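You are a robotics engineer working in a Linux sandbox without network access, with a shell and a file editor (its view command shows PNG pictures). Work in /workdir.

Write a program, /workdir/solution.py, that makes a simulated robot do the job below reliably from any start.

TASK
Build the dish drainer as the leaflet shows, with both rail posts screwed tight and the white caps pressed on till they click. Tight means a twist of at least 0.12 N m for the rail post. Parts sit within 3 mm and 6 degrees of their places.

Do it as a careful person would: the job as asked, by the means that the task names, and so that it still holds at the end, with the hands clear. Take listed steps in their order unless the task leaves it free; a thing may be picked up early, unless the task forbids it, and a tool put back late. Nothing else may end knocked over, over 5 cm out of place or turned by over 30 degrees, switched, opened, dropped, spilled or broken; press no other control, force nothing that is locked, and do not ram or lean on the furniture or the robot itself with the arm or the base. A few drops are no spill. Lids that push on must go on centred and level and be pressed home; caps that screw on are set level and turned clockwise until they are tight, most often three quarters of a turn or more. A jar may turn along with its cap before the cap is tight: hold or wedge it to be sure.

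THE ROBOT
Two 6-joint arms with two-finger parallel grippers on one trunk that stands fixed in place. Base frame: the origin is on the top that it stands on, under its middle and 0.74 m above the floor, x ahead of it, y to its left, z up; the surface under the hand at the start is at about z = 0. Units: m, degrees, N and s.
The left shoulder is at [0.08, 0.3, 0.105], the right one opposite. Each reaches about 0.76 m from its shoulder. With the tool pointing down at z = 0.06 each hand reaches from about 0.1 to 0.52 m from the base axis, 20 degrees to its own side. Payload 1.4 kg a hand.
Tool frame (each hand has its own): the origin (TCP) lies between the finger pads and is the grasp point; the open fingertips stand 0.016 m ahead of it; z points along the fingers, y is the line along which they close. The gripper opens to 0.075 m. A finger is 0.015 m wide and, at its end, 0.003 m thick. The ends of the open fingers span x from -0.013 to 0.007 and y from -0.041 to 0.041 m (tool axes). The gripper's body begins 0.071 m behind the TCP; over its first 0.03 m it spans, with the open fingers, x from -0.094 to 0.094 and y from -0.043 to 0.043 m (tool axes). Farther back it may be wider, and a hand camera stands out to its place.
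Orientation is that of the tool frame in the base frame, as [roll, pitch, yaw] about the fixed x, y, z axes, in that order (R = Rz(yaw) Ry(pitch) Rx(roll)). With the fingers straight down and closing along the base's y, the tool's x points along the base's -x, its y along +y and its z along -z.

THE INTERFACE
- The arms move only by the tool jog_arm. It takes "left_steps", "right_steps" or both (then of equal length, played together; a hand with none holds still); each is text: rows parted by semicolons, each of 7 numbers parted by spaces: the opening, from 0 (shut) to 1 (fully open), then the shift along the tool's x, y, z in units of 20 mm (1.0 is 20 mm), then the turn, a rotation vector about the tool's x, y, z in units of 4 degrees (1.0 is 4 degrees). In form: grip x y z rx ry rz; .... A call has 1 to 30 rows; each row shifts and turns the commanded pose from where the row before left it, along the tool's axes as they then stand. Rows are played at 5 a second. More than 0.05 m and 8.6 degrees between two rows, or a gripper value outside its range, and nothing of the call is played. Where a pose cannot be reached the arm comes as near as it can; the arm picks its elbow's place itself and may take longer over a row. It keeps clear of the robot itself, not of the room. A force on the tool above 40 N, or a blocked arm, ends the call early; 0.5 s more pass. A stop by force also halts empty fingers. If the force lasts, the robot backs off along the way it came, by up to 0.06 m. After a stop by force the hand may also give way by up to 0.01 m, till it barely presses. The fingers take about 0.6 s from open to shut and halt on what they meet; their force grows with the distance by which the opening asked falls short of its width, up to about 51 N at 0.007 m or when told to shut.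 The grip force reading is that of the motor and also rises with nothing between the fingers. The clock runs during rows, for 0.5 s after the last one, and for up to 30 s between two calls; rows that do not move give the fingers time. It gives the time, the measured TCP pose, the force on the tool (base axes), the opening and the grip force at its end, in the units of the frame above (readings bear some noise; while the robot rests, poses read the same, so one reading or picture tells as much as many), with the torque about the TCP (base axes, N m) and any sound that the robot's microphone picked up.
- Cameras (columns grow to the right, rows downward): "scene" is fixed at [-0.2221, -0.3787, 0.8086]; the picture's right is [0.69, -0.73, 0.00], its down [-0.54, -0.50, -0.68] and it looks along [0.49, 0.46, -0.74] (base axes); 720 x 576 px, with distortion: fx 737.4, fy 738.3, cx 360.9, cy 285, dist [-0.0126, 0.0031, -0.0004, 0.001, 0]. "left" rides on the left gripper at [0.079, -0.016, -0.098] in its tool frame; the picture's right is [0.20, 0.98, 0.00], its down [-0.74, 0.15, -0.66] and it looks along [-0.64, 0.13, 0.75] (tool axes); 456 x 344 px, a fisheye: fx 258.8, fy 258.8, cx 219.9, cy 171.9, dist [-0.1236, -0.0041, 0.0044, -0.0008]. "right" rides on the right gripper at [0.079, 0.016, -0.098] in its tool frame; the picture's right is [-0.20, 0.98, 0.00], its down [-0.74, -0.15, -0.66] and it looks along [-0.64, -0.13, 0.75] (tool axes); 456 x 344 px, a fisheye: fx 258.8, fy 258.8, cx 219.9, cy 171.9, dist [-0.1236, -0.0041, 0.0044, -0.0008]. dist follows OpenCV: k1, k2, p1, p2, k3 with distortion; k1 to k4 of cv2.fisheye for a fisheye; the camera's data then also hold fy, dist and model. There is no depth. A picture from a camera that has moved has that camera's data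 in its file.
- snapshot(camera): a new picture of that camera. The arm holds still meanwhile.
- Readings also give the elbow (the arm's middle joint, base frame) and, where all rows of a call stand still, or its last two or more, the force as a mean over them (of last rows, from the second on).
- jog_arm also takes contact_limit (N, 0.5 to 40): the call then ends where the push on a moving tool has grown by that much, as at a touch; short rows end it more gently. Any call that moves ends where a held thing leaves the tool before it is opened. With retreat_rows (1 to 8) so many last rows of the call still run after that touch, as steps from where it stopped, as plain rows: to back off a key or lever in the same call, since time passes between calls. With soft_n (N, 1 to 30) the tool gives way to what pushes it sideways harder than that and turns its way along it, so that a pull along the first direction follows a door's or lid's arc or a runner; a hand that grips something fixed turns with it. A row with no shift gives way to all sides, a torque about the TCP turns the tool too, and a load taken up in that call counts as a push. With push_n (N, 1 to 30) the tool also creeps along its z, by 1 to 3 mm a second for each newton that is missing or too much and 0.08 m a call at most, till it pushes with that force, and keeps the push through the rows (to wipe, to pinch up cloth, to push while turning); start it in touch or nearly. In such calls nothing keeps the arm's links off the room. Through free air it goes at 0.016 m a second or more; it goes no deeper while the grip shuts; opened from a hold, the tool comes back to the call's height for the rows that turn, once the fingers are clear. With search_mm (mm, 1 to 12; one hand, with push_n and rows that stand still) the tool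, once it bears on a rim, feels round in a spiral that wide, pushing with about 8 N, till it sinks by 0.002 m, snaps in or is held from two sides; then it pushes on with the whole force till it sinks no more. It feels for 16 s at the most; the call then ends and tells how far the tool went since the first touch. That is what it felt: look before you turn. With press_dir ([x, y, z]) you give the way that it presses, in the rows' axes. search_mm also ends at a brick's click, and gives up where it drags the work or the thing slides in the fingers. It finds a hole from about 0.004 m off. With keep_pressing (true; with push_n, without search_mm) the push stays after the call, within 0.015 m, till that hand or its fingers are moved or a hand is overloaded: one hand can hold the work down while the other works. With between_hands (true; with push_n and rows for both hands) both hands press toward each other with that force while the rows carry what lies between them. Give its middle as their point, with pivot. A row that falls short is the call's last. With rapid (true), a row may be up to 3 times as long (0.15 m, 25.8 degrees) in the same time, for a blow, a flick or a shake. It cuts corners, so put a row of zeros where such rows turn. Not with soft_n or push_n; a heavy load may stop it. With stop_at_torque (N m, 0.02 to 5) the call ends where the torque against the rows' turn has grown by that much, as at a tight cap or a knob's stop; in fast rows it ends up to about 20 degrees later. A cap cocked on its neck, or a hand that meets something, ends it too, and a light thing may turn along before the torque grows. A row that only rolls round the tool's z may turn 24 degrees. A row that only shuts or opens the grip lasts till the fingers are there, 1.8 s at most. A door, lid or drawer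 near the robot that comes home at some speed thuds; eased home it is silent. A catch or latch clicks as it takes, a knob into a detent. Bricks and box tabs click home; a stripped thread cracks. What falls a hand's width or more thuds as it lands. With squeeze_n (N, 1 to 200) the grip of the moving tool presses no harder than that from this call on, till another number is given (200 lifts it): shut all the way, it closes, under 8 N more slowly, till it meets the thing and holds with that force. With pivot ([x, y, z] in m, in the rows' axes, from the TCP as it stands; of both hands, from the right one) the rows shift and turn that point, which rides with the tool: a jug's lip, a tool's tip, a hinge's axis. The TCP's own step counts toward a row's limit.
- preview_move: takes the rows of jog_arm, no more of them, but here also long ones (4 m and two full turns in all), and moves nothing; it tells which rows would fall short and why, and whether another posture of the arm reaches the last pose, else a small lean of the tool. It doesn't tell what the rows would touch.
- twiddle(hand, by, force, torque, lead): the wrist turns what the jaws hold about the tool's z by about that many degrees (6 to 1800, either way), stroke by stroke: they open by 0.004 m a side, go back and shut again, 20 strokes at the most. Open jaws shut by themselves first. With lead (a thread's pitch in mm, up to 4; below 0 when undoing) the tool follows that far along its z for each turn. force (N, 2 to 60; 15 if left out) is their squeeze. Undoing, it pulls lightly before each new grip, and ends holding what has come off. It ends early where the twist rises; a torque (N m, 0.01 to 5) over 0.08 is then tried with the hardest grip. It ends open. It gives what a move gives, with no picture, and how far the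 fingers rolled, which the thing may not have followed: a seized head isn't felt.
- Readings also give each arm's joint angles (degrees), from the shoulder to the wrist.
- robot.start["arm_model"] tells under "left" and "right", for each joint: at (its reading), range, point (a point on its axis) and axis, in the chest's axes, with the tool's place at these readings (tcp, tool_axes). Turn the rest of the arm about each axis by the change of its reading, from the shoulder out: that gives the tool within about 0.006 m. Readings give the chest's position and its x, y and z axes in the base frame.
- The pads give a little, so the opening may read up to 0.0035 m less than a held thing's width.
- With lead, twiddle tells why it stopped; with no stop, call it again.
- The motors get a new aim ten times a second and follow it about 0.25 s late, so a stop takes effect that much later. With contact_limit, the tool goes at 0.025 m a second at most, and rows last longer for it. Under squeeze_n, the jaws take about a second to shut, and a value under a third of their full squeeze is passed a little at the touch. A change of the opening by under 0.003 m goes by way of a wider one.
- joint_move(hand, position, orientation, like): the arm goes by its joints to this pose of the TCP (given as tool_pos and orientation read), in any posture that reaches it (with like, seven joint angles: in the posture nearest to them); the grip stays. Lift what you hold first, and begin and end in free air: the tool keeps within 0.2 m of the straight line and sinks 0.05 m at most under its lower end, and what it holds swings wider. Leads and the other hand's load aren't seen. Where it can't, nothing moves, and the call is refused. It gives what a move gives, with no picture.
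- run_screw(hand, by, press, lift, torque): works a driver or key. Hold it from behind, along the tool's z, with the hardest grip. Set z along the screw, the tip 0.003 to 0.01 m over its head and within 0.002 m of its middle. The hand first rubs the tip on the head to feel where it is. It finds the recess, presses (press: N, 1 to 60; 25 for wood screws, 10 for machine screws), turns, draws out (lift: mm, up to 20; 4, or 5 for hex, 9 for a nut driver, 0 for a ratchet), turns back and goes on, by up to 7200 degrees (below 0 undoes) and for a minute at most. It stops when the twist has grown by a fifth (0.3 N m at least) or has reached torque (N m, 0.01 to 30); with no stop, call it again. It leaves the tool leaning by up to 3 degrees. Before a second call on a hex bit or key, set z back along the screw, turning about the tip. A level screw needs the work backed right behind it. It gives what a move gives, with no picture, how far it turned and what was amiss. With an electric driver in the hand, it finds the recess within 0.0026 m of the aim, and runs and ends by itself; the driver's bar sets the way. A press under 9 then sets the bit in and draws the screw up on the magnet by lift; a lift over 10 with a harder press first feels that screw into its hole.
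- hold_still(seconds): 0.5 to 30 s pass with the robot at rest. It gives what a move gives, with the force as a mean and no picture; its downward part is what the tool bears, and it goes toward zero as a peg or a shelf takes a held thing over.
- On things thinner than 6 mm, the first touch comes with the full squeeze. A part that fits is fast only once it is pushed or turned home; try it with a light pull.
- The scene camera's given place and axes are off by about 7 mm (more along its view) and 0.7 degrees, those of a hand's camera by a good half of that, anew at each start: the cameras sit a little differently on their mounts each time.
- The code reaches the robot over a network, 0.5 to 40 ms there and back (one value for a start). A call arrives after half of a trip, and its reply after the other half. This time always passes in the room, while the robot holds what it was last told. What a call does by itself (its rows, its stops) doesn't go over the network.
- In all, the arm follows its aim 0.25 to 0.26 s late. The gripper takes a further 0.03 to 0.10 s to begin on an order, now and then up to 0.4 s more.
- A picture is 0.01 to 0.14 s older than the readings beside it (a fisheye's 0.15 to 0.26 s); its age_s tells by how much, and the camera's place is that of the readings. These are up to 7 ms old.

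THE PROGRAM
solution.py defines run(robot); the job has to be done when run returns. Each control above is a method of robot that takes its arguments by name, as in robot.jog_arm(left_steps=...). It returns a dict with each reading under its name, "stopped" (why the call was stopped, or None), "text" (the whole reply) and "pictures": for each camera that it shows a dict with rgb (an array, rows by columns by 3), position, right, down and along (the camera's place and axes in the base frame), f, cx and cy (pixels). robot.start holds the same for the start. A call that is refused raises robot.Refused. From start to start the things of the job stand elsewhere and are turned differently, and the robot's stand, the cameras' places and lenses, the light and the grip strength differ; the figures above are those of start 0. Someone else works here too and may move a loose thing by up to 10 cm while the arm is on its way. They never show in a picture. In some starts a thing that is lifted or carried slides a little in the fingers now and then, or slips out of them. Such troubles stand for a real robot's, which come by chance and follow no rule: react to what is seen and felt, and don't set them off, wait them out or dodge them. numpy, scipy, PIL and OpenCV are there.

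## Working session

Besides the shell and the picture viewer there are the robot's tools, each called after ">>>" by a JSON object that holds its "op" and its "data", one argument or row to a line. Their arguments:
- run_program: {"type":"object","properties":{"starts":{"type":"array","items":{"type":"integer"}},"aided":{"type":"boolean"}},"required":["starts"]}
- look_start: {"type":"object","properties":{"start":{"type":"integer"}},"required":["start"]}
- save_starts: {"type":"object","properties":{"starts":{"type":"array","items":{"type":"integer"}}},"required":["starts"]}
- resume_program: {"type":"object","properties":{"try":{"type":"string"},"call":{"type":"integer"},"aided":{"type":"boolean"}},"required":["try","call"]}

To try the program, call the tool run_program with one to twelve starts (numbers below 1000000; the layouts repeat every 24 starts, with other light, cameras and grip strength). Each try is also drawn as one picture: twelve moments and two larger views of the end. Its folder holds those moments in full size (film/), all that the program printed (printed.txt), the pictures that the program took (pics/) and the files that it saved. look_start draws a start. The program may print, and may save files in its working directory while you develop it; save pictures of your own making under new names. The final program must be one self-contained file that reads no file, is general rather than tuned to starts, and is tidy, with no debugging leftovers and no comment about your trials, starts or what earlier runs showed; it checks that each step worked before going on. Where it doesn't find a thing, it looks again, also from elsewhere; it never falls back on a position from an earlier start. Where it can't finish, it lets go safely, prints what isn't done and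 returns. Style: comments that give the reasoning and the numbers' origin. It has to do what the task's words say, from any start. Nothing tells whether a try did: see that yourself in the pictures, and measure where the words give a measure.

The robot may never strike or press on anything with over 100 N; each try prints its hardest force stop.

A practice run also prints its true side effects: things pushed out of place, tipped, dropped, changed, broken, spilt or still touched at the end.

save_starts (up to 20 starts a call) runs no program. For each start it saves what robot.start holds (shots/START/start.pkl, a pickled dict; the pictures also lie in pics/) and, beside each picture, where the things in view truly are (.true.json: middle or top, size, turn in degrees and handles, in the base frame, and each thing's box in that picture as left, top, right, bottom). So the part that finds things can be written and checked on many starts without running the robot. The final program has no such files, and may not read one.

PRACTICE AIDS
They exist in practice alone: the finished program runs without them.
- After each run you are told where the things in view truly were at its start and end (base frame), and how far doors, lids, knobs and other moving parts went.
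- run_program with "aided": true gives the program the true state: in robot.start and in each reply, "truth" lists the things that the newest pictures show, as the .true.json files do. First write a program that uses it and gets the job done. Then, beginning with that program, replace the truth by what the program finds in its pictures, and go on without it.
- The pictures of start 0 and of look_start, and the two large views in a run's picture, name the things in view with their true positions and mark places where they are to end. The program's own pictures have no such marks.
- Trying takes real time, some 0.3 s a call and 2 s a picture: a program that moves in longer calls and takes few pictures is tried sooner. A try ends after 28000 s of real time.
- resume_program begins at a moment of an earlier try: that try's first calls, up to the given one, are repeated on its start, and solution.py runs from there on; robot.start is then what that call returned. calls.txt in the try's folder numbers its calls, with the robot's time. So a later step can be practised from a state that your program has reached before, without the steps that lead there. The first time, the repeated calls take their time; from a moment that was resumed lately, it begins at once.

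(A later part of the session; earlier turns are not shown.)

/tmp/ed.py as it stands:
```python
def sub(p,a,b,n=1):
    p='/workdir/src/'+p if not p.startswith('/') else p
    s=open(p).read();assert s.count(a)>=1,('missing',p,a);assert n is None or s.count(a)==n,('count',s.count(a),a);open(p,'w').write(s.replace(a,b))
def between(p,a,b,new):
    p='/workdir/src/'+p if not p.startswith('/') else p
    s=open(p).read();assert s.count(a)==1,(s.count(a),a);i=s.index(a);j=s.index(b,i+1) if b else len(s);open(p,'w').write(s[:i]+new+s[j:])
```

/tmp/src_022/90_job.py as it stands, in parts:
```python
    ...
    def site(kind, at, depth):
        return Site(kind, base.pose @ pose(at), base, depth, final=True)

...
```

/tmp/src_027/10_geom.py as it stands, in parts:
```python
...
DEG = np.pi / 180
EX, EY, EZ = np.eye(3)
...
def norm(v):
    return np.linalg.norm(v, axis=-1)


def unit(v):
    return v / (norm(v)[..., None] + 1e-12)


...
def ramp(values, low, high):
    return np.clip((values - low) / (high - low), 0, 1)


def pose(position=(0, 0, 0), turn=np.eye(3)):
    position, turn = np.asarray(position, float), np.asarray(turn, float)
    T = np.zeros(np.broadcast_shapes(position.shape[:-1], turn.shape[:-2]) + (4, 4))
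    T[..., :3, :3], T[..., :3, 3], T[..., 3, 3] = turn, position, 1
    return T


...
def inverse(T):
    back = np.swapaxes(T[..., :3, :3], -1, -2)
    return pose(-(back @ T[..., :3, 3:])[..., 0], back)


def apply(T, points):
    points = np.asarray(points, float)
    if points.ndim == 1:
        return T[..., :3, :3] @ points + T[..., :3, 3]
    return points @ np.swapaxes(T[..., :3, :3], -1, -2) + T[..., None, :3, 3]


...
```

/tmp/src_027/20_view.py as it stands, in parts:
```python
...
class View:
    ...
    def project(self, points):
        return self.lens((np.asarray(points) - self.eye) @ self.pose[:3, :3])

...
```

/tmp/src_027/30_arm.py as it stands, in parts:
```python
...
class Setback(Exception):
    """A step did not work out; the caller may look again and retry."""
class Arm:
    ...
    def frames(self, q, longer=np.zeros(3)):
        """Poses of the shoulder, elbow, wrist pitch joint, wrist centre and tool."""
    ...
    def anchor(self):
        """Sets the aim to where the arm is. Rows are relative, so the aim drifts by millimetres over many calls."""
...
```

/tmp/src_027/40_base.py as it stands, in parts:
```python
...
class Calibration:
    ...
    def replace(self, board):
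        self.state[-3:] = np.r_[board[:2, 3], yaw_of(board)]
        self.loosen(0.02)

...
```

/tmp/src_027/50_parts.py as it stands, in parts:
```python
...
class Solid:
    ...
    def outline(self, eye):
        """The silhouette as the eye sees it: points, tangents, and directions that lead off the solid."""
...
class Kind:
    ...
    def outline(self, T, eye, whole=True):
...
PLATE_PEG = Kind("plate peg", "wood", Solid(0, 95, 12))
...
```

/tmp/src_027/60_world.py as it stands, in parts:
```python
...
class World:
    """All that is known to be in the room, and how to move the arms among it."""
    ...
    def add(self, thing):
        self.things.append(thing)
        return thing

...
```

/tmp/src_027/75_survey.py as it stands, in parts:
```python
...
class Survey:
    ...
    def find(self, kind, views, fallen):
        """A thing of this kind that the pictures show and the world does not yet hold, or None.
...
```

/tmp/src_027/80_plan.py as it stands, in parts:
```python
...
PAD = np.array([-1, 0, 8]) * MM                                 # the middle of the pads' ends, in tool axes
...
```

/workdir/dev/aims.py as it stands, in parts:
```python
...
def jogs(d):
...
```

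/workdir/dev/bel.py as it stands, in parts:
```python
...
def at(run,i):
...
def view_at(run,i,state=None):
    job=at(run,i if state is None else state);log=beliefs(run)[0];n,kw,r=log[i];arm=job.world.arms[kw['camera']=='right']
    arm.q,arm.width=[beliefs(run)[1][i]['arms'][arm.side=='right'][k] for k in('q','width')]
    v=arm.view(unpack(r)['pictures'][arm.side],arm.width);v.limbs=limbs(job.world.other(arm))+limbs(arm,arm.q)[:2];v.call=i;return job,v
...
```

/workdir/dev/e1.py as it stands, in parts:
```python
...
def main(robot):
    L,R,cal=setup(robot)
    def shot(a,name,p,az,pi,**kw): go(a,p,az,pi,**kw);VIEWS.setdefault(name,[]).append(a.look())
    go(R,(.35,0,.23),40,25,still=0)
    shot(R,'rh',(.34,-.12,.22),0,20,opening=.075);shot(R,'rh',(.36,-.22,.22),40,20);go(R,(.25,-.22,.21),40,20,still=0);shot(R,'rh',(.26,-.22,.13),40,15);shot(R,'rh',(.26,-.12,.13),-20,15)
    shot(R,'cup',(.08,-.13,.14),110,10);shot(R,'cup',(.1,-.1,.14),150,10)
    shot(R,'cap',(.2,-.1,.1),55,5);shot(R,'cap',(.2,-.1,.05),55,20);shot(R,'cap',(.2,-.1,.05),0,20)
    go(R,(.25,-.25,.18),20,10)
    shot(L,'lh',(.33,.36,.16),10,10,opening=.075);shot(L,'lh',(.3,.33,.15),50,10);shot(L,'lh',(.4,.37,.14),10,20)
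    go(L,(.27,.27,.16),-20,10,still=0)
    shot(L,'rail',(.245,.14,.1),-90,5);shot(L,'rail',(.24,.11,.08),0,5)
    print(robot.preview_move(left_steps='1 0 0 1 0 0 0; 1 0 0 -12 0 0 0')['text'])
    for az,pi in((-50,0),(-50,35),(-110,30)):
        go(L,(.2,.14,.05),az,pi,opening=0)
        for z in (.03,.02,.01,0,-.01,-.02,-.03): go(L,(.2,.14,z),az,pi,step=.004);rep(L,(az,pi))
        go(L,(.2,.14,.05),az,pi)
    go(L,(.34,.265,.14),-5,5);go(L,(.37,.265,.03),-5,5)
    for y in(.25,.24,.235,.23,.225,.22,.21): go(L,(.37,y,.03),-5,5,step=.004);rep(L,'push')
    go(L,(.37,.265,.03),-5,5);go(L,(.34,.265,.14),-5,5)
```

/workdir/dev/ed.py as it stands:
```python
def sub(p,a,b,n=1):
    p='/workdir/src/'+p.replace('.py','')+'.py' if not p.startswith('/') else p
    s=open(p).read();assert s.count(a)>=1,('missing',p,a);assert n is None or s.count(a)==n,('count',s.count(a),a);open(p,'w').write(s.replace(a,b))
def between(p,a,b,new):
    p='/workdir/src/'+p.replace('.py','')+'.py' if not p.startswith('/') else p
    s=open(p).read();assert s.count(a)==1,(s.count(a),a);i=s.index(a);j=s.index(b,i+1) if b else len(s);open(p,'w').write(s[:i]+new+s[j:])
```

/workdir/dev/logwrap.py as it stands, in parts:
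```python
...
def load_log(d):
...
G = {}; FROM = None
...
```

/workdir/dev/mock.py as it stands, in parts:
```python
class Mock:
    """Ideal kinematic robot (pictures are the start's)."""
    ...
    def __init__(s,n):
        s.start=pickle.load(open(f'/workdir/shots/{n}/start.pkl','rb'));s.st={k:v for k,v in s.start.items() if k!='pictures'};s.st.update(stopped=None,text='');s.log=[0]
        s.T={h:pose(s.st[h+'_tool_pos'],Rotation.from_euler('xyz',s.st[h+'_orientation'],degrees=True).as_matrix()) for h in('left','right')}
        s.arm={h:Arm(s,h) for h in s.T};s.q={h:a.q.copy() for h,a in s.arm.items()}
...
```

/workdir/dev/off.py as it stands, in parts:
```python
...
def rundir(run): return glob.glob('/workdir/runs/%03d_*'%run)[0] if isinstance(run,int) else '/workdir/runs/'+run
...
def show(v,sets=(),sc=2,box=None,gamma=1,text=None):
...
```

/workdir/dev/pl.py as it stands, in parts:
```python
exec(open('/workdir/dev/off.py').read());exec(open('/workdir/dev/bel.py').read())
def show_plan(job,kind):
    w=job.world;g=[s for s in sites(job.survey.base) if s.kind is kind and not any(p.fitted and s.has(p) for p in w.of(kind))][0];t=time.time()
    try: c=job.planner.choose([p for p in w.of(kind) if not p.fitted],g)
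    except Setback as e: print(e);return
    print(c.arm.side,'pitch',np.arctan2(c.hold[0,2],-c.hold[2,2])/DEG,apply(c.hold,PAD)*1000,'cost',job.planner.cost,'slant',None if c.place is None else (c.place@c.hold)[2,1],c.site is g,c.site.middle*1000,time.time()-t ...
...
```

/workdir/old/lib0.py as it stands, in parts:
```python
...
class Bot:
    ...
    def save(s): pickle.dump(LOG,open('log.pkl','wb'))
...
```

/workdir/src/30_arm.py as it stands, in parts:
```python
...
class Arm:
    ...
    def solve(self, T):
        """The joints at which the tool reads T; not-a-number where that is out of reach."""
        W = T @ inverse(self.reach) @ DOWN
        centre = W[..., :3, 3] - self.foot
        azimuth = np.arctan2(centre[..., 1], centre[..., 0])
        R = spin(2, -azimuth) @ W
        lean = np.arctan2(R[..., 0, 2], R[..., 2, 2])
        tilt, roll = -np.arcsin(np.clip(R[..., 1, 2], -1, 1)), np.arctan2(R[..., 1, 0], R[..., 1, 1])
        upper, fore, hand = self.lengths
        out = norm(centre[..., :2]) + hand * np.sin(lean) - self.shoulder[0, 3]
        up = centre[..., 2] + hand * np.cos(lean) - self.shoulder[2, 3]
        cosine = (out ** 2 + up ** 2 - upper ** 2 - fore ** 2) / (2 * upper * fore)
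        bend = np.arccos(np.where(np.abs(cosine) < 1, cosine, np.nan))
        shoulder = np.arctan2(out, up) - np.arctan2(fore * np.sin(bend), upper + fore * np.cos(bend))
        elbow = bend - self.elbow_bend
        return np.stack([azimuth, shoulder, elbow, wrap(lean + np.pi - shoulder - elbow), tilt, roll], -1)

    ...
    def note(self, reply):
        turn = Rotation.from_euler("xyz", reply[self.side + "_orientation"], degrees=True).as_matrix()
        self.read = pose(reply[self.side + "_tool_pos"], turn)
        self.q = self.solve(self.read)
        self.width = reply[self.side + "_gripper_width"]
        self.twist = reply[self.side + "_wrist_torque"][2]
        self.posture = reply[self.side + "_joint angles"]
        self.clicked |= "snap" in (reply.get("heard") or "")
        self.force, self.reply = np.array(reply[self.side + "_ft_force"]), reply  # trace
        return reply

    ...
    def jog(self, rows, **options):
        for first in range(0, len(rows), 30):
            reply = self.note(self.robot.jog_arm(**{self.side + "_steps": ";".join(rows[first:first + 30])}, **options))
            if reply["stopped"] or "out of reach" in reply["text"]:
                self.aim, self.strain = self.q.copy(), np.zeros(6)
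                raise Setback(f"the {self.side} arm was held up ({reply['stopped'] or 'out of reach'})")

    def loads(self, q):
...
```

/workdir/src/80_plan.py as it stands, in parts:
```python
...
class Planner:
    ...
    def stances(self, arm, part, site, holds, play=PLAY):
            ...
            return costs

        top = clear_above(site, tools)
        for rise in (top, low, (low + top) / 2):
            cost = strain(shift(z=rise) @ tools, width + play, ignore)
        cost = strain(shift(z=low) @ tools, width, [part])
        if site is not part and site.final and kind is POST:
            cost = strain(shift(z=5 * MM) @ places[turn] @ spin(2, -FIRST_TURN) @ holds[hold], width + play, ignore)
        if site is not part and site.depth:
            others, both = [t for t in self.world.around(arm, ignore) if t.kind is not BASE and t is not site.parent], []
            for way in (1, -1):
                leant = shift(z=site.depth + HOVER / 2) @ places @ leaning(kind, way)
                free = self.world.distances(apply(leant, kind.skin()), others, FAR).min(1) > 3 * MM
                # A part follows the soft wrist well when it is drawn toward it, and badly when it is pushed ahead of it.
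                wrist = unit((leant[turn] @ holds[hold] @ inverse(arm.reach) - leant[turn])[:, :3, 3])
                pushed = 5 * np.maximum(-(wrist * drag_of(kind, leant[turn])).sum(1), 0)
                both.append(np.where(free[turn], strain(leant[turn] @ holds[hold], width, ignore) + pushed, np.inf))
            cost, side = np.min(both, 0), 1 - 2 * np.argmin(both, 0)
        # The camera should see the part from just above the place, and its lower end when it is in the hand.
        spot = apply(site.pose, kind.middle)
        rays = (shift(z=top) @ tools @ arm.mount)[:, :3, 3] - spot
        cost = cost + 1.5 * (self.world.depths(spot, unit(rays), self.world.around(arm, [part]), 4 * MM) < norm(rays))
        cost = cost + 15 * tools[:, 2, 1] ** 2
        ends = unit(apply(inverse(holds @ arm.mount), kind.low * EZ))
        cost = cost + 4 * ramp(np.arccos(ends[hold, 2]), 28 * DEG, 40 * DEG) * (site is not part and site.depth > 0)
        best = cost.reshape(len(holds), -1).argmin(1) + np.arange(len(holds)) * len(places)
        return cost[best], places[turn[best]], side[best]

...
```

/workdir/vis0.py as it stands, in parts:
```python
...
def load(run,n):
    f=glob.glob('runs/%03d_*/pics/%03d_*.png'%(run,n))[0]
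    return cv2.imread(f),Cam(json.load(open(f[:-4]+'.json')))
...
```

```bash
cd /workdir && (ls -d runs/027_start{12,15,19,13,8,20} | OMP_NUM_THREADS=1 xargs -P2 -n1 python3 dev/rep.py > /tmp/rep.log 2>&1 &) ; python3 dev/offers.py '027_*' | tail -12; cat dev/t.sh
```

```text
027_start13 392 plate p -6 1 give -2.65 3.43 7.42 L 0 | -6 -0 -2 | 14 1 -8 | 11 1 -8 | FAIL
027_start15 546 plate p 42 -1 give -5.56 6.77 5.59 L 0 | -8 -2 1 | FAIL
027_start16 686 cap 42 -1 give 4.2 8.94 4.11 L 0 | -3 -0 -1 | 13 3 -2 | 12 -1 -3 | FAIL
027_start19 549 plate p 50 -1 give -3.66 5.89 3.07 L 0 | -6 -1 -1 | 1 2 -4 | FAIL
027_start20 145 rail po -54 1 give -1.76 6.11 2.85 L 0 | -10 -5 25 | 2 -3 25 | -4 -2 26 | FAIL
027_start20 499 rail po 26 -1 give -6.07 5.57 11.85 L 0 | -5 2 -1 | -1 -1 -1 | 0 0 -2 | FAIL
027_start20 587 rail po 26 -1 give -6.09 5.87 10.92 L 0 | -5 -0 -1 | -1 -0 -2 | -1 -2 -2 | FAIL
027_start20 667 rail po 26 -1 give -4.61 4.76 10.08 L 0 | -6 1 1 | 2 1 0 | 2 -0 -0 | FAIL
027_start20 747 rail po 26 -1 give -6.42 5.97 12.17 L 0 | -6 -1 -3 | 12 2 -13 | 20 4 -15 | FAIL
027_start23 671 glass p 18 -1 give -5.12 3.73 11.34 L 0 | -3 -0 -1 | 13 1 -9 | 13 -0 -16 | FAIL
027_start23 731 cap 42 1 give -2.9 3.99 6.71 L 0 | -6 0 -1 | 15 -1 -3 | -6 -2 -3 | FAIL
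027_start8 479 plate p 34 -1 give -3.99 4.26 5.23 L 0 | -5 -1 2 | FAIL
#!/bin/sh
# t.sh RUN A B [exclude regex]
awk -v a=$2 -v b=$3 '{ if (match($0,/^\[[0-9]+\]/)) n=substr($0,2,RLENGTH-2)+0; if (n>=a && n<=b) print }' /workdir/runs/$1/out.txt | grep -vE "SETBACK|${4:-XXXX}" | tr -s ' ' | cut -c1-150 | awk '!s[$0]++'
```

```bash
cd /workdir && cat > /tmp/c.py <<'E'
exec(open('/workdir/dev/off.py').read())
import re
for run,calls in (('027_start12',(544,545)),('027_start15',(549,550)),('027_start19',(553,554)),('027_start8',(482,483,484)),('027_start20',(324,391))):
    log=load_log(rundir(run))
    for c in calls:
        n,kw,r=log[c];side='left' if 'left_steps' in kw else 'right';t=r['text'];i=t.find('out of reach')
        print(run,c,n,len(kw[side+'_steps'].split(';')),r[side+'_joint angles'],r[side+'_tool_pos'],t[max(i-80,0):i+160].replace('\n',' '))
E
python3 /tmp/c.py; dev/t.sh 027_start12 536 546; dev/t.sh 027_start15 543 550
```

```text
027_start12 544 jog_arm 9 [11.9, -42.7, 0.0, 155.3, 18.1, 64.5, -19.0] [0.2806, 0.1936, 0.0787] 7, 0.0, 155.3, 18.1, 64.5, -19.0] left_elbow: [-0.096, 0.333, 0.2991] left hand out of reach, approached as far as the arm can: row 7 (row 7: the arm would meet the robot's body; short by 0.008 m and 2.0 degrees) right_tool_pos: [0.2341, -0
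027_start12 545 jog_arm 5 [11.8, -42.9, 0.0, 155.3, 18.4, 64.3, -19.3] [0.2794, 0.1937, 0.0787] , 0.0, 155.3, 18.4, 64.3, -19.3] left_elbow: [-0.096, 0.3329, 0.2979] left hand out of reach, approached as far as the arm can: row 1 (row 1: the arm would meet the robot's body; short by 0.008 m and 0.0 degrees) right_tool_pos: [0.2341, -0
027_start15 549 jog_arm 8 [20.0, -46.9, 0.0, 156.3, 16.2, 78.7, -11.2] [0.2842, 0.1929, 0.0863] 9, 0.0, 156.3, 16.2, 78.7, -11.2] left_elbow: [-0.102, 0.3591, 0.286] left hand out of reach, approached as far as the arm can: row 6 (row 6: the arm would meet the robot's body; short by 0.009 m and 2.0 degrees) right_tool_pos: [0.2364, -0
027_start15 550 jog_arm 6 [20.0, -46.9, 0.0, 156.3, 16.2, 78.7, -11.2] [0.2841, 0.1929, 0.0862] 9, 0.0, 156.3, 16.2, 78.7, -11.2] left_elbow: [-0.102, 0.3591, 0.286] left hand out of reach, approached as far as the arm can: row 1 (row 1: the arm would meet the robot's body; short by 0.009 m and 0.0 degrees) right_tool_pos: [0.2364, -0
027_start19 553 jog_arm 7 [4.0, -49.2, 0.0, 157.6, 24.5, 56.6, -32.5] [0.2661, 0.2133, 0.0764] , 0.0, 157.6, 24.5, 56.6, -32.5] left_elbow: [-0.1198, 0.313, 0.2768] left hand out of reach, approached as far as the arm can: row 3 (row 3: the arm would meet the robot's body; short by 0.005 m and 2.0 degrees) right_tool_pos: [0.2381, -0
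027_start19 554 jog_arm 11 [4.3, -49.2, 0.0, 157.5, 24.6, 57.0, -32.2] [0.2661, 0.2133, 0.0763]  0.0, 157.5, 24.6, 57.0, -32.2] left_elbow: [-0.1189, 0.3131, 0.2768] left hand out of reach, approached as far as the arm can: row 1 (row 1: the arm would meet the robot's body; short by 0.006 m and 4.0 degrees) right_tool_pos: [0.2381, -0
027_start8 482 jog_arm 7 [8.4, -35.1, 0.0, 146.3, 33.1, 58.4, -33.4] [0.2698, 0.2017, 0.0817] .1, 0.0, 146.3, 33.1, 58.4, -33.4] left_elbow: [-0.07, 0.3189, 0.321] left hand out of reach, approached as far as the arm can: row 5 (row 5: the arm would meet the robot's body; short by 0.005 m and 1.0 degrees) right_tool_pos: [0.2377, -0
027_start8 483 jog_arm 5 [8.4, -35.2, 0.0, 146.3, 33.2, 58.3, -33.3] [0.2693, 0.2018, 0.0815] , 0.0, 146.3, 33.2, 58.3, -33.3] left_elbow: [-0.071, 0.3191, 0.3211] left hand out of reach, approached as far as the arm can: row 1 (row 1: the arm would meet the robot's body; short by 0.005 m and 0.0 degrees) right_tool_pos: [0.2377, -0
027_start8 484 jog_arm 5 [8.4, -35.2, 0.0, 146.3, 33.2, 58.3, -33.4] [0.2693, 0.2018, 0.0815] , 0.0, 146.3, 33.2, 58.3, -33.4] left_elbow: [-0.071, 0.3191, 0.3211] left hand out of reach, approached as far as the arm can: row 1 (row 1: the arm would meet the robot's body; short by 0.009 m and 0.0 degrees) right_tool_pos: [0.2377, -0
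027_start20 324 jog_arm 2 [87.7, 41.4, 0.0, 84.0, 51.0, 157.4, -95.4] [0.2482, 0.1321, 0.1128] 0.0, 84.0, 51.0, 157.4, -95.4] right_elbow: [0.0679, -0.105, 0.3029] right hand out of reach, approached as far as the arm can: row 1 (row 1: the arm would meet the robot's body; short by 0.031 m and 6.0 degrees) right joints allow a turn a
027_start20 391 jog_arm 2 [87.4, 41.1, 0.0, 83.8, 52.2, 155.2, -95.5] [0.2494, 0.1301, 0.1096] 0.0, 83.8, 52.2, 155.2, -95.5] right_elbow: [0.069, -0.1071, 0.3042] right hand out of reach, approached as far as the arm can: row 1 (row 1: the arm would meet the robot's body; short by 0.009 m and 2.0 degrees) right joints allow a turn a
[536] at [0.66 0.51 0.18] tips 41.33 [0.9 0.4 1.1]
[537] gripped 10.70 57.60
[541] base 106 113 3.43 [ 0.1 -0.33] -0.02
[541] held 0.52 [ 5.15 -3.5 0.06] [-0. 0.05 0.06]
[541] offer side -1 (-5, 0) give [-4.68 -1.87 5.54] [4.96 6.9 ] lever 48.47 K [0.87 0.08 0.94]
[542] settle 0 [-0.1 0.31 1.06] [ 0.31 0.02 -0.28 0.41 -0.43 -0.3 ]
[543] end [-9.43 -2.89 3.61] [12.96 0.63] [-0.34 0.64 3.5 ]
Setback: the left arm was held up (out of reach).
[544] plate peg left pitch 42.44 cost 0.51 [277.58 189.32 75.71] to [286.36 181.31 57.5 ] t 1044.70
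[545] plate peg left pitch 42.44 cost 0.53 [276.37 189.43 75.69] to [286.36 181.31 57.5 ] t 1045.80
[546] plate peg left pitch 42.44 cost 0.55 [275.88 189.95 75.28] to [286.36 181.31 57.5 ] t 1046.90
[546] base 106 113 14.51 [-0.23 -0.66] -0.07
[546] held 0.88 [ 2.8 -1.73 0.13] [-0. 0.09 0.21]
[546] offer side -1 (-5, 0) give [-5.56 -1.28 6.77] [5.59 6.2 ] lever 50.45 K [0.85 0.11 0.87]
[547] settle 0 [-0.4 -0.16 0.63] [-0.16 -0.01 -0.21 0.31 0.18 0.15]
[548] end [-7.84 -1.53 1.49] [12.6 0.21] [0.27 0.31 5.7 ]
Setback: the left arm was held up (out of reach).
[549] plate peg left pitch 42.34 cost 0.30 [280.71 188.06 71.61] to [291.02 182.53 57.5 ] t 1023.30
[550] plate peg left pitch 42.34 cost 0.32 [280.62 188.07 71.5 ] to [291.02 182.53 57.5 ] t 1024.40
```

```bash
cd /workdir && cat dev/aims.py; cat /tmp/rep.log; cat dev/off.py | head -60
```

```text
# exec after off.py; rebuilds the commanded joints of every jog
import re
def jogs(d):
    log=load_log(d);w=World(Logged(None,log[:1]));aim={};out=[]
    for c,(n,kw,rep) in enumerate(log):
        if isinstance(rep,str): continue
        if n=='joint_move': aim[kw['hand']]=pose(kw['position'],Rotation.from_euler('xyz',kw['orientation'],degrees=True).as_matrix())
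        if n=='jog_arm':
            arm=w.arms['right_steps' in kw];q0=arm.q;arm.note(rep)
            if arm.side not in aim: continue
            Ts=[aim[arm.side]]
            for r in kw[arm.side+'_steps'].split(';'):
                v=np.array(r.split(),float);Ts.append(Ts[-1]@nudge(np.r_[v[1:4]*.02,v[4:]*4*DEG]))
            aim[arm.side]=Ts[-1];out.append(dict(c=c,arm=arm,q0=q0,q=arm.q,aims=arm.solve(np.array(Ts)),next=log[min(c+1,len(log)-1)][0],width=arm.width,op=v[0],rep=rep))
    return w,out
import glob,json,pickle,sys,os,time
sys.path.insert(0,'/workdir')
for _f in sorted(glob.glob('/workdir/src/*.py')): exec(compile(open(_f).read(),_f,'exec'))
from mont import mont
np.set_printoptions(precision=2,suppress=True,linewidth=200)
STARTS=[i for i in range(24) if i not in(18,21)]
def pic(f):
    d=json.load(open(f[:-4]+'.json'));d['rgb']=cv2.imread(f)[...,::-1].copy();return d
def rundir(run): return glob.glob('/workdir/runs/%03d_*'%run)[0] if isinstance(run,int) else '/workdir/runs/'+run
def rpic(run,n): return pic(glob.glob(rundir(run)+'/pics/%03d_*.png'%n)[0])
def spic(s,c): return pic(f'/workdir/shots/{s}/pics/000_{c}.png')
def show(v,sets=(),sc=2,box=None,gamma=1,text=None):
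    im=(255*(np.clip(v.rgb[...,::-1],0,255)/255)**gamma).astype(np.uint8);o=np.zeros(2)
    if box is not None:
        x0,y0,x1,y1=[int(b) for b in box];im=cv2.copyMakeBorder(im,300,300,300,300,0)[y0+300:y1+300,x0+300:x1+300];o=np.array([x0,y0])
    im=cv2.resize(im,None,fx=sc,fy=sc,interpolation=cv2.INTER_CUBIC)
    for pts,col in zip(sets,[(0,255,0),(0,0,255),(255,255,0),(255,0,255),(0,255,255),(255,0,0)]*9):
        for p in np.reshape(pts,(-1,2)):
            if np.all(np.abs(p)<3000): cv2.circle(im,tuple(int(round(c*16)) for c in((p-o+.5)*sc-.5)),16,col,-1,cv2.LINE_AA,4)
    if v.fisheye: im=im[::-1,::-1].copy()
    if text: cv2.putText(im,str(text),(3,14),0,0.5,(0,255,255),1)
    return im
exec(open('/workdir/dev/logwrap.py').read())
def Replay(run,upto=10**9): return Logged(None,load_log(rundir(run))[:upto+1])
def v8():
    V=pickle.load(open('/workdir/dev/v8.pkl','rb'));out={}
    for k,vs in V.items():
        for i,d in enumerate(vs):
            P=d['pose'];v=View(dict(rgb=d['rgb'],f=d['f'][0],fy=d['f'][1],cx=d['c'][0],cy=d['c'][1],model='fisheye',dist=d['dist'],right=P[:3,0],down=P[:3,1],along=P[:3,2],position=P[:3,3]));v.open=d['open'];out[k+str(i)]=v
    return out
def ortho(v,T,u,w,res=0.25,step=10,gamma=0.8):
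    """picture of plane T (x right,y up) over ranges u,w in mm"""
    us=np.arange(u[0],u[1],res);ws=np.arange(w[1],w[0],-res)
    P=np.stack(np.broadcast_arrays(us[None],ws[:,None],0.),-1)*MM
    px=v.project(apply(T,P.reshape(-1,3))).reshape(len(ws),len(us),2).astype(np.float32)
    im=cv2.remap(v.rgb,px[...,0],px[...,1],cv2.INTER_CUBIC)[...,::-1];im=(255*(np.clip(im,0,255)/255)**gamma).astype(np.uint8).copy()
    if step:
        for a in range(int(np.ceil(u[0]/step))*step,int(u[1]),step):
            x=int(round((a-u[0])/res))
            if (a//step)%2==0: cv2.putText(im,str(a),(x-8,10),0,0.35,(0,255,255),1)
            for b in range(int(np.ceil(w[0]/step))*step,int(w[1]),step):
                y=int(round((w[1]-b)/res));cv2.circle(im,(x,y),1,(255,255,0),-1)
                if (b//step)%2==0: cv2.putText(im,str(b),(0,y+4),0,0.35,(0,255,255),1)
    return im
def replay_views(run,*files,quiet=True):
    import io,contextlib
    for f in files: exec(compile(open('/workdir/dev/'+f).read(),f,'exec'),globals())
    ALL=[];_l=Arm.look
    def lk(s,*a,**k): v=_l(s,*a,**k);v.call=len(s.robot.log)-1;ALL.append(v);return v
    Arm.look=lk
    with contextlib.redirect_stdout(io.StringIO() if quiet else sys.stdout):
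        try: main(Replay(run))
        except (End,AssertionError): pass
    Arm.look=_l
    return ALL
def side(v,p,u,w,res,step=10):
    d=p-v.eye;az=np.arctan2(d[1],d[0])
    return ortho(v,flat_pose(p[0],p[1],az-np.pi/2,p[2])@spin(0,np.pi/2),u,w,res,step)
def truth(s):
    out={}
```

```bash
cd /workdir && cat > /tmp/c.py <<'E'
exec(open('/workdir/dev/off.py').read());exec(open('/workdir/dev/aims.py').read())
D=[]
for d in sorted(glob.glob('/workdir/runs/027_*')):
    w,J=jogs(d);stop={}
    for j in J:
        arm=j['arm'];t=j['rep']['text'];m=re.search(r'can: row (\d+)',t)
        if stop.get(arm.side): 
            continue
        A=j['aims'][1:];lab=np.zeros(len(A))
        if m: A=A[:int(m[1])];lab=lab[:len(A)];lab[-1]=1
        if m or j['rep']['stopped']: stop[arm.side]=1
        for a,l in zip(A,lab): D.append((int(d.split('start')[1]),j['c'],arm.side=='right',l,*a))
D=np.array(D);np.save('/tmp/aims27.npy',D);print(len(D))
E
python3 /tmp/c.py; cat > /tmp/d.py <<'E'
exec(open('/workdir/dev/off.py').read());exec(open('/workdir/dev/mock.py').read())
D=np.load('/tmp/aims27.npy');w=World(Mock(0));F=[]
for arm in w.arms:
    d=D[D[:,2]==(arm.side=='right')];q=d[:,4:];sh,el,kn,wr,tool=arm.frames(q)
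    cam=apply(tool@arm.mount,-0.017*EZ);up=apply(inverse(sh),cam[:,None])[:,0];c=cam-arm.foot
    F.append(np.c_[d[:,:4],norm(c[:,:2])*1000,c[:,2]*1000,norm(up[:,:2])*1000,up[:,2]*1000,up[:,1]*1000,q[:,1:]/DEG])
F=np.concatenate(F);np.set_printoptions(precision=0)
print(F[F[:,3]==1]);G=F[(F[:,3]==0)&(F[:,5]<140)];G=G[np.argsort(G[:,4])];seen=set()
for g in G:
    if (g[0],g[1]) not in seen: seen.add((g[0],g[1]));print(g)
    if len(seen)>14:break
E
python3 /tmp/d.py
```

```text
53573
[[ 12. 544.   0.   1.  67.  60.   5. -65.   1. -42. 158.  27. -26. -19.]
 [ 15. 549.   0.   1.  65.  62.   1. -62.  -1. -47. 159.  25. -11. -12.]
 [ 19. 553.   0.   1.  68.  65.  21. -60.  21. -47. 157.  34. -29. -31.]
 [  8. 482.   0.   1.  79.  90.  43. -44.  22. -35. 148.  40. -31. -33.]]
[ 19. 553.   0.   0.  66.  52.  21. -67.  16. -51. 160.  33. -34. -33.]
[ 19. 552.   0.   0.  68.  44.  25. -74.  11. -55. 162.  32. -42. -36.]
[ 15. 549.   0.   0.  72.  64.   6. -66.  -3. -47. 159.  24. -12. -11.]
[ 12. 544.   0.   0.  76.  62.  13. -70.   1. -42. 157.  25. -25. -19.]
[  9. 530.   0.   0.  82.  61.  22. -73.  10. -39. 157.  24. -22. -22.]
[ 19. 466.   0.   0.  82.  73.  28. -64.   7. -40. 154.  26. -17. -18.]
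[ 11. 594.   0.   0.  82.  64.  24. -71.  15. -42. 155.  31. -36. -33.]
[  8. 482.   0.   0.  85.  90.  48. -48.  23. -35. 148.  39. -30. -33.]
[ 16. 472.   0.   0.  86. 133.  72.  -3.  -1. -26. 138.  43.  -4.  -9.]
[ 11. 595.   0.   0.  86.  79.  39. -59.  16. -38. 151.  33. -30. -30.]
[ 15. 528.   0.   0.  86.  61.  26. -75.   5. -38. 156.  21. -17. -17.]
[  8. 418.   0.   0.  88.  32.  16. -98. -15. -40. 165.   9. -23. -11.]
[  9. 552.   0.   0.  89.  61.  32. -76.  21. -39. 155.  29. -31. -33.]
[ 16. 541.   0.   0.  89.  61.  37. -74.  27. -37. 154.  36. -38. -42.]
[  19.  443.    0.    0.   90.   33.    6. -100.   -4.  -42.  164.    9.   -8.   -9.]
```

```bash
cd /workdir && python3 - <<'E'
exec(open('dev/ed.py').read())
sub('30_arm','''                self.aim, self.strain = self.q.copy(), np.zeros(6)
                raise Setback(''','''                self.aim, self.strain = self.q.copy(), np.zeros(6)
                self.anchor()
                raise Setback(''')
sub('80_plan','''        ends = unit(apply(inverse(holds @ arm.mount), kind.low * EZ))
        cost = cost + 4 * ramp(np.arccos(ends[hold, 2]), 28 * DEG, 40 * DEG) * (site is not part and site.depth > 0)
''','''        if site is not part and site.depth:
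            ends = unit(apply(inverse(holds @ arm.mount), kind.low * EZ))
            cost = cost + 4 * ramp(np.arccos(ends[hold, 2]), 28 * DEG, 40 * DEG)
            # The aim for a push swings the camera back by up to 4 cm, which the robot refuses near the arm's column.
            camera = (tools @ arm.mount)[:, :3, 3] - arm.foot
            cost = cost + 6 * ramp(norm(camera[:, :2]), 0.16, 0.125) * (camera[:, 2] < 0.18)
''')
E
cat > /tmp/c.py <<'E'
exec(open('/workdir/dev/pl.py').read())
for run,c,k in (('027_start12',543,530),('027_start15',548,535),('027_start19',551,538),('027_start8',481,468)):
    job=at(run,c);a=job.world.arms[0];cam=(a.pose@a.mount)[:3,3]-a.foot;print(norm(cam[:2]),cam[2]);show_plan(at(run,k),PLATE_PEG)
E
cat /tmp/rep.log; dev/t.sh 027_start16 690 730 'settle|end'
```

```text
<string>:1178: UserWarning: Gimbal lock detected. Setting third angle to zero since it is not possible to uniquely determine all angles.
<string>:1792: UserWarning: Gimbal lock detected. Setting third angle to zero since it is not possible to uniquely determine all angles.
Setback: there is no free way for the right hand.
[694] cap right pitch 42.33 cost 2.79 [379.08 131.94 175.65] to [371.64 123.41 142. ] t 1261.20
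[695] cap right pitch 42.33 cost 3.52 [379.09 132.15 175.97] to [371.64 123.41 142. ] t 1262.90
[696] cap right pitch 42.33 cost 4.24 [379.09 132.15 175.97] to [371.64 123.41 142. ] t 1264.60
[697] cap right pitch 42.33 cost 4.96 [379.09 132.15 175.97] to [371.64 123.41 142. ] t 1266.20
[698] cap right pitch 42.33 cost 5.45 [379.09 132.15 175.97] to [371.64 123.41 142. ] t 1267.90
[701] base 12 12 0.23 [0.28 0.14] 0.10
[701] held 0.52 [-0.39 1.34 0. ] [ 0. -0. 0.01]
[701] offer side -1 (-5, 0) give [ 2.91 -1.39 7.37] [3.91 7.34] lever 13.28 K [-0.16 0.05 0.21]
[709] base 12 12 2.00 [-0.06 1.27] -0.25
[709] held 0.59 [-0.6 2.14 0.02] [ 0. -0. 0.01]
[709] offer side -1 (-8, 0) give [ 2.91 -1.36 7.42] [3.87 7.4 ] lever 14.71 K [-0.16 0.05 0.21]
[715] pressed 6.00 [ -7.34 -9.4 -41.27] [2.45 3.43] [-3.1 -3.4 -1.4] False
[719] base 12 12 1.80 [-0.57 0.68] -0.40
[719] held 0.56 [-0.13 0.51 -0. ] [-0. 0.01 0.01]
[719] offer side -1 (-6, 1.5) give [ 2.97 -1.38 7.5 ] [3.87 7.41] lever 15.07 K [-0.17 0.05 0.21]
[728] cap right pitch 42.37 cost 4.56 [373.54 131.87 176. ] to [370.66 125.39 142. ] t 1317.00
[729] cap right pitch 42.37 cost 4.56 [373.84 131.57 176. ] to [370.66 125.39 142. ] t 1318.60
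[730] GAVE UP cap
```

```bash
cd /workdir && dev/t.sh 027_start16 676 745 'settle'; dev/t.sh 027_start14 690 760 'settle|base'; cat /tmp/rep.log
```

```text
[678] sight cap 0.66 [135.5 210.68 8.94] [-2.11 0.62] [-0.02 -0.02]
[681] at [ 1.41 -1.01 1.37] tips 0.68 [2.4 1.7 5.3]
[682] gripped 19.80 50.10
[686] base 16 16 12.05 [ 0.41 -0.05] -0.09
[686] held 0.73 [ 0.97 3.9 -0. ] [ 0. -0. 0.01]
[686] offer side -1 (-5, 0) give [4.2 0.15 8.94] [4.11 7.1 ] lever 12.49 K [-0.22 -0.01 0.22]
[690] end [-3.48 -0.46 -1.16] [-12.19 -0.19] [ 0.28 -0.03 2.3 ]
[691] end [12.96 2.86 -2.17] [-12.36 -0.08] [-5.32 -1. -0.8 ]
[692] end [11.93 -0.82 -3.42] [-2.64 0.16] [2.35 0.57 7.8 ]
Setback: there is no free way for the right hand.
[694] cap right pitch 42.33 cost 2.79 [379.08 131.94 175.65] to [371.64 123.41 142. ] t 1261.20
[695] cap right pitch 42.33 cost 3.52 [379.09 132.15 175.97] to [371.64 123.41 142. ] t 1262.90
[696] cap right pitch 42.33 cost 4.24 [379.09 132.15 175.97] to [371.64 123.41 142. ] t 1264.60
[697] cap right pitch 42.33 cost 4.96 [379.09 132.15 175.97] to [371.64 123.41 142. ] t 1266.20
[698] cap right pitch 42.33 cost 5.45 [379.09 132.15 175.97] to [371.64 123.41 142. ] t 1267.90
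[701] base 12 12 0.23 [0.28 0.14] 0.10
[701] held 0.52 [-0.39 1.34 0. ] [ 0. -0. 0.01]
[701] offer side -1 (-5, 0) give [ 2.91 -1.39 7.37] [3.91 7.34] lever 13.28 K [-0.16 0.05 0.21]
[703] end [-3.84 -1.12 -0.24] [-12.21 0.53] [ 4.74 -3.93 1.2 ]
[704] end [13.11 5.96 -2.13] [-12.19 -0.92] [-6.14 3.88 0.1 ]
[705] end [ 9.36 -2.04 -3.62] [-2.08 0.93] [ 0.61 -0.28 7.4 ]
[709] base 12 12 2.00 [-0.06 1.27] -0.25
[709] held 0.59 [-0.6 2.14 0.02] [ 0. -0. 0.01]
[709] offer side -1 (-8, 0) give [ 2.91 -1.36 7.42] [3.87 7.4 ] lever 14.71 K [-0.16 0.05 0.21]
[712] end [-8.44 -0.32 -3.17] [-11.91 0.04] [ 3.63 -3.26 2. ]
[713] end [ 5.38 3.66 -16.21] [-9.88 -1.54] [-6.47 4.24 -1.7 ]
[714] end [ -8.84 4.01 -35.63] [ 3.66 -1.76] [-0.1 -0. 1.6]
[715] pressed 6.00 [ -7.34 -9.4 -41.27] [2.45 3.43] [-3.1 -3.4 -1.4] False
[719] base 12 12 1.80 [-0.57 0.68] -0.40
[719] held 0.56 [-0.13 0.51 -0. ] [-0. 0.01 0.01]
[719] offer side -1 (-6, 1.5) give [ 2.97 -1.38 7.5 ] [3.87 7.41] lever 15.07 K [-0.17 0.05 0.21]
[724] end [-5.37 0.54 -1.89] [-12.27 0.15] [ 0.82 -0.46 2.5 ]
[725] end [10.95 4.39 -2.32] [-12.14 -0.37] [-5.14 2.96 1.3 ]
[726] end [ 7.27 -1.12 -4.19] [-1.94 1.46] [-0.08 -0.5 7. ]
[728] cap right pitch 42.37 cost 4.56 [373.54 131.87 176. ] to [370.66 125.39 142. ] t 1317.00
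[729] cap right pitch 42.37 cost 4.56 [373.84 131.57 176. ] to [370.66 125.39 142. ] t 1318.60
[730] GAVE UP cap
[733] held 0.73 [ 1.13 -3.16 -0.01] [-0. -0. -0.04]
[690] end [ 10.79 -1.1 -12.75] [-13.48 0.07] [-7.15 -0.54 2.1 ]
[691] end [ 4.72 -0.47 -25.23] [-2.42 0.56] [-5.65 0.36 1.4 ]
[692] pressed 6.00 [ -1.34 -0.61 -25.96] [1.22 1.47] [-1.5 -2.5 -0.9] False
[696] held 0.32 [-0.03 -0.5 -0.01] [ 0. 0. -0.]
[696] offer side 1 (-8, 0) give [-0.5 0.16 2.73] [7.16 5.79] lever 15.30 K [ 0.03 -0.01 0.37]
[698] end [-7.27 -0.44 -3.66] [-12.05 0.14] [-5.66 -0.2 3.3 ]
[699] end [ 11.75 2.5 -12.02] [-13.26 -0.31] [-9.05 -0.01 1.8 ]
[700] end [ 4.92 -0.17 -23.78] [-2.32 0.37] [-5.37 0.22 1.7 ]
[701] pressed 6.00 [ -1.17 -1.1 -25.22] [1.41 1.56] [-1.4 -1.5 -2.6] False
[705] held 0.36 [-0.17 0.27 0.01] [-0. 0. -0.]
[705] offer side 1 (-6, 1.5) give [-0.49 0.16 2.71] [7.17 5.77] lever 15.30 K [ 0.03 -0.01 0.37]
[709] end [-5.61 1.02 -3.74] [-12.14 0.05] [-6.79 0.07 2.7 ]
[710] end [ 11.47 1.9 -12.67] [-13.28 0.21] [-8.13 0.43 1.5 ]
[711] end [ 4.91 1.03 -23.19] [-2.31 0.28] [-4.6 -0.31 1. ]
[712] pressed 6.00 [ -1.36 -1.04 -23.23] [1.42 1.43] [-2.4 -2.5 -1.9] False
[716] held 0.36 [ 0.14 -0.46 -0.01] [ 0. -0. 0.]
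[716] offer side 1 (-6, -1.5) give [-0.49 0.14 2.72] [7.17 5.78] lever 15.30 K [ 0.03 -0.01 0.37]
[718] end [-6.56 -1.21 -2.94] [-12.05 -0.19] [-6.3 -0.14 2.8 ]
[719] end [ 11.51 -2.49 -12.42] [-13.51 0.69] [-8. -0.54 2.4 ]
[720] end [ 4.38 -4.26 -24.43] [-2.35 0.7 ] [-6.01 -0.28 2.4 ]
[721] pressed 6.00 [ -2.45 1.31 -22.64] [1.75 0.75] [-2.6 -1.1 -0.3] False
[725] held 0.45 [-0.18 0.26 0. ] [-0. 0. -0.]
[725] offer side 1 (-2, 0) give [-0.53 0.14 2.7 ] [7.2 5.75] lever 15.30 K [ 0.03 -0.01 0.38]
[728] end [-1.06 -0.22 -3.02] [-12.23 -0.06] [-6.22 0.23 3.3 ]
[729] end [ 12.01 0.61 -10.8 ] [-13.38 0.12] [-8.05 0.54 3. ]
[730] end [ 4.9 -0.11 -24.34] [-2.21 0.18] [-6. 0.58 0.7 ]
[731] pressed 6.00 [ -1.2 -1. -25.62] [1.47 1.24] [ 0. -1. -0.9] False
[735] held 0.39 [-0.28 0.74 0.01] [-0. 0. -0.]
[735] offer side 1 (-11, 0) give [-0.46 0.14 2.75] [7.16 5.84] lever 15.30 K [ 0.02 -0.01 0.37]
[739] end [-11.44 -0.13 -2.29] [-12.04 -0.06] [-4.93 1.07 2.2 ]
[740] end [ 11.76 1.16 -10.72] [-13.36 0.02] [-8.63 -0.28 3.5 ]
[741] end [ 5.3 -0.26 -20.4 ] [-2.21 0.37] [-4.38 0.22 2.4 ]
[742] pressed 6.00 [ -1.08 -0.95 -20.05] [1.26 1.42] [-0.9 -1. -0.5] False
[746] held 0.67 [ 0.03 11.89 -0.01] [0. 0. 0.01]
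Setback: the cap does not go into its place.
[751] cap left pitch 26.00 cost 3.12 [176.83 30.83 9. ] to [349.32 -24.4 142. ] t 1244.30
[754] sight cap 0.86 [173.66 28.52 9.35] [-3.18 -2.32] [0.01 0.08]
[756] at [0.76 0.08 0.23] tips -0.14 [0.4 3.3 6.3]
[757] gripped 19.80 52.90
<string>:1178: UserWarning: Gimbal lock detected. Setting third angle to zero since it is not possible to uniquely determine all angles.
<string>:1792: UserWarning: Gimbal lock detected. Setting third angle to zero since it is not possible to uniquely determine all angles.
```

```bash
cd /workdir && while pgrep -f dev/rep.py >/dev/null; do sleep 3; done; grep 027 /tmp/rep.log; ls -d runs/027_start{14,16} | OMP_NUM_THREADS=1 xargs -P2 -n1 python3 dev/rep.py 2>&1 | grep 027; dev/t.sh 027_start14 672 689 'settle|base'
```

```text
027_start12 546 584
027_start13 726 761
027_start15 554 589
027_start19 558 593
027_start8 733 768
027_start20 974 1011
027_start14 797 833
027_start16 766 804
[674] sight cap 0.91 [124.2 149.17 8.76] [ 0.45 -0.84] [ 0.01 -0. ]
[679] at [0.35 0.06 1.02] tips 0.38 [ 0.8 -0.3 5. ]
[680] gripped 19.80 52.50
[684] held 0.45 [-0.63 -8.83 0. ] [-0. 0. 0.]
[684] offer side 1 (-5, 0) give [-0.53 0.16 2.66] [7.19 5.69] lever 15.30 K [ 0.03 -0.01 0.38]
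[689] end [-5.11 0.77 -4.19] [-12.23 -0.03] [-6.43 0.44 2.1 ]
```

```bash
cd /workdir && cat > /tmp/c.py <<'E'
exec(open('/workdir/dev/pl.py').read())
ims=[]
for run,c in (('027_start14',684),('027_start14',696),('027_start14',746),('027_start16',686),('027_start16',701),('027_start16',733)):
    job,v=view_at(run,c);a=v.arm;p=a.held;o=v.project(p.kind.outline(p.pose,v.eye)[0]);m=v.project(apply(a.pose,PAD)[None])[0]
    print(run,c,(apply(p.local,[0,0,.01])-PAD)*1000)
    box=np.r_[m-38,m+38];ims+=[show(v,[],4,box,1,c),show(v,[o],4,box,1)]
cv2.imwrite('v/m.png',np.vstack([np.hstack([i[:300,:300] for i in ims[k:k+4]]) for k in (0,4,8)]))
E
python3 /tmp/c.py
```

```text
027_start14 684 [ 9.19  0.   -1.97]
027_start14 696 [ 9.19  0.   -1.97]
027_start14 746 [-1.65 -0.01  3.53]
027_start16 686 [-1.16 -0.    3.78]
027_start16 701 [-1.89  0.01  4.97]
027_start16 733 [-1.79 -0.01  4.33]
```

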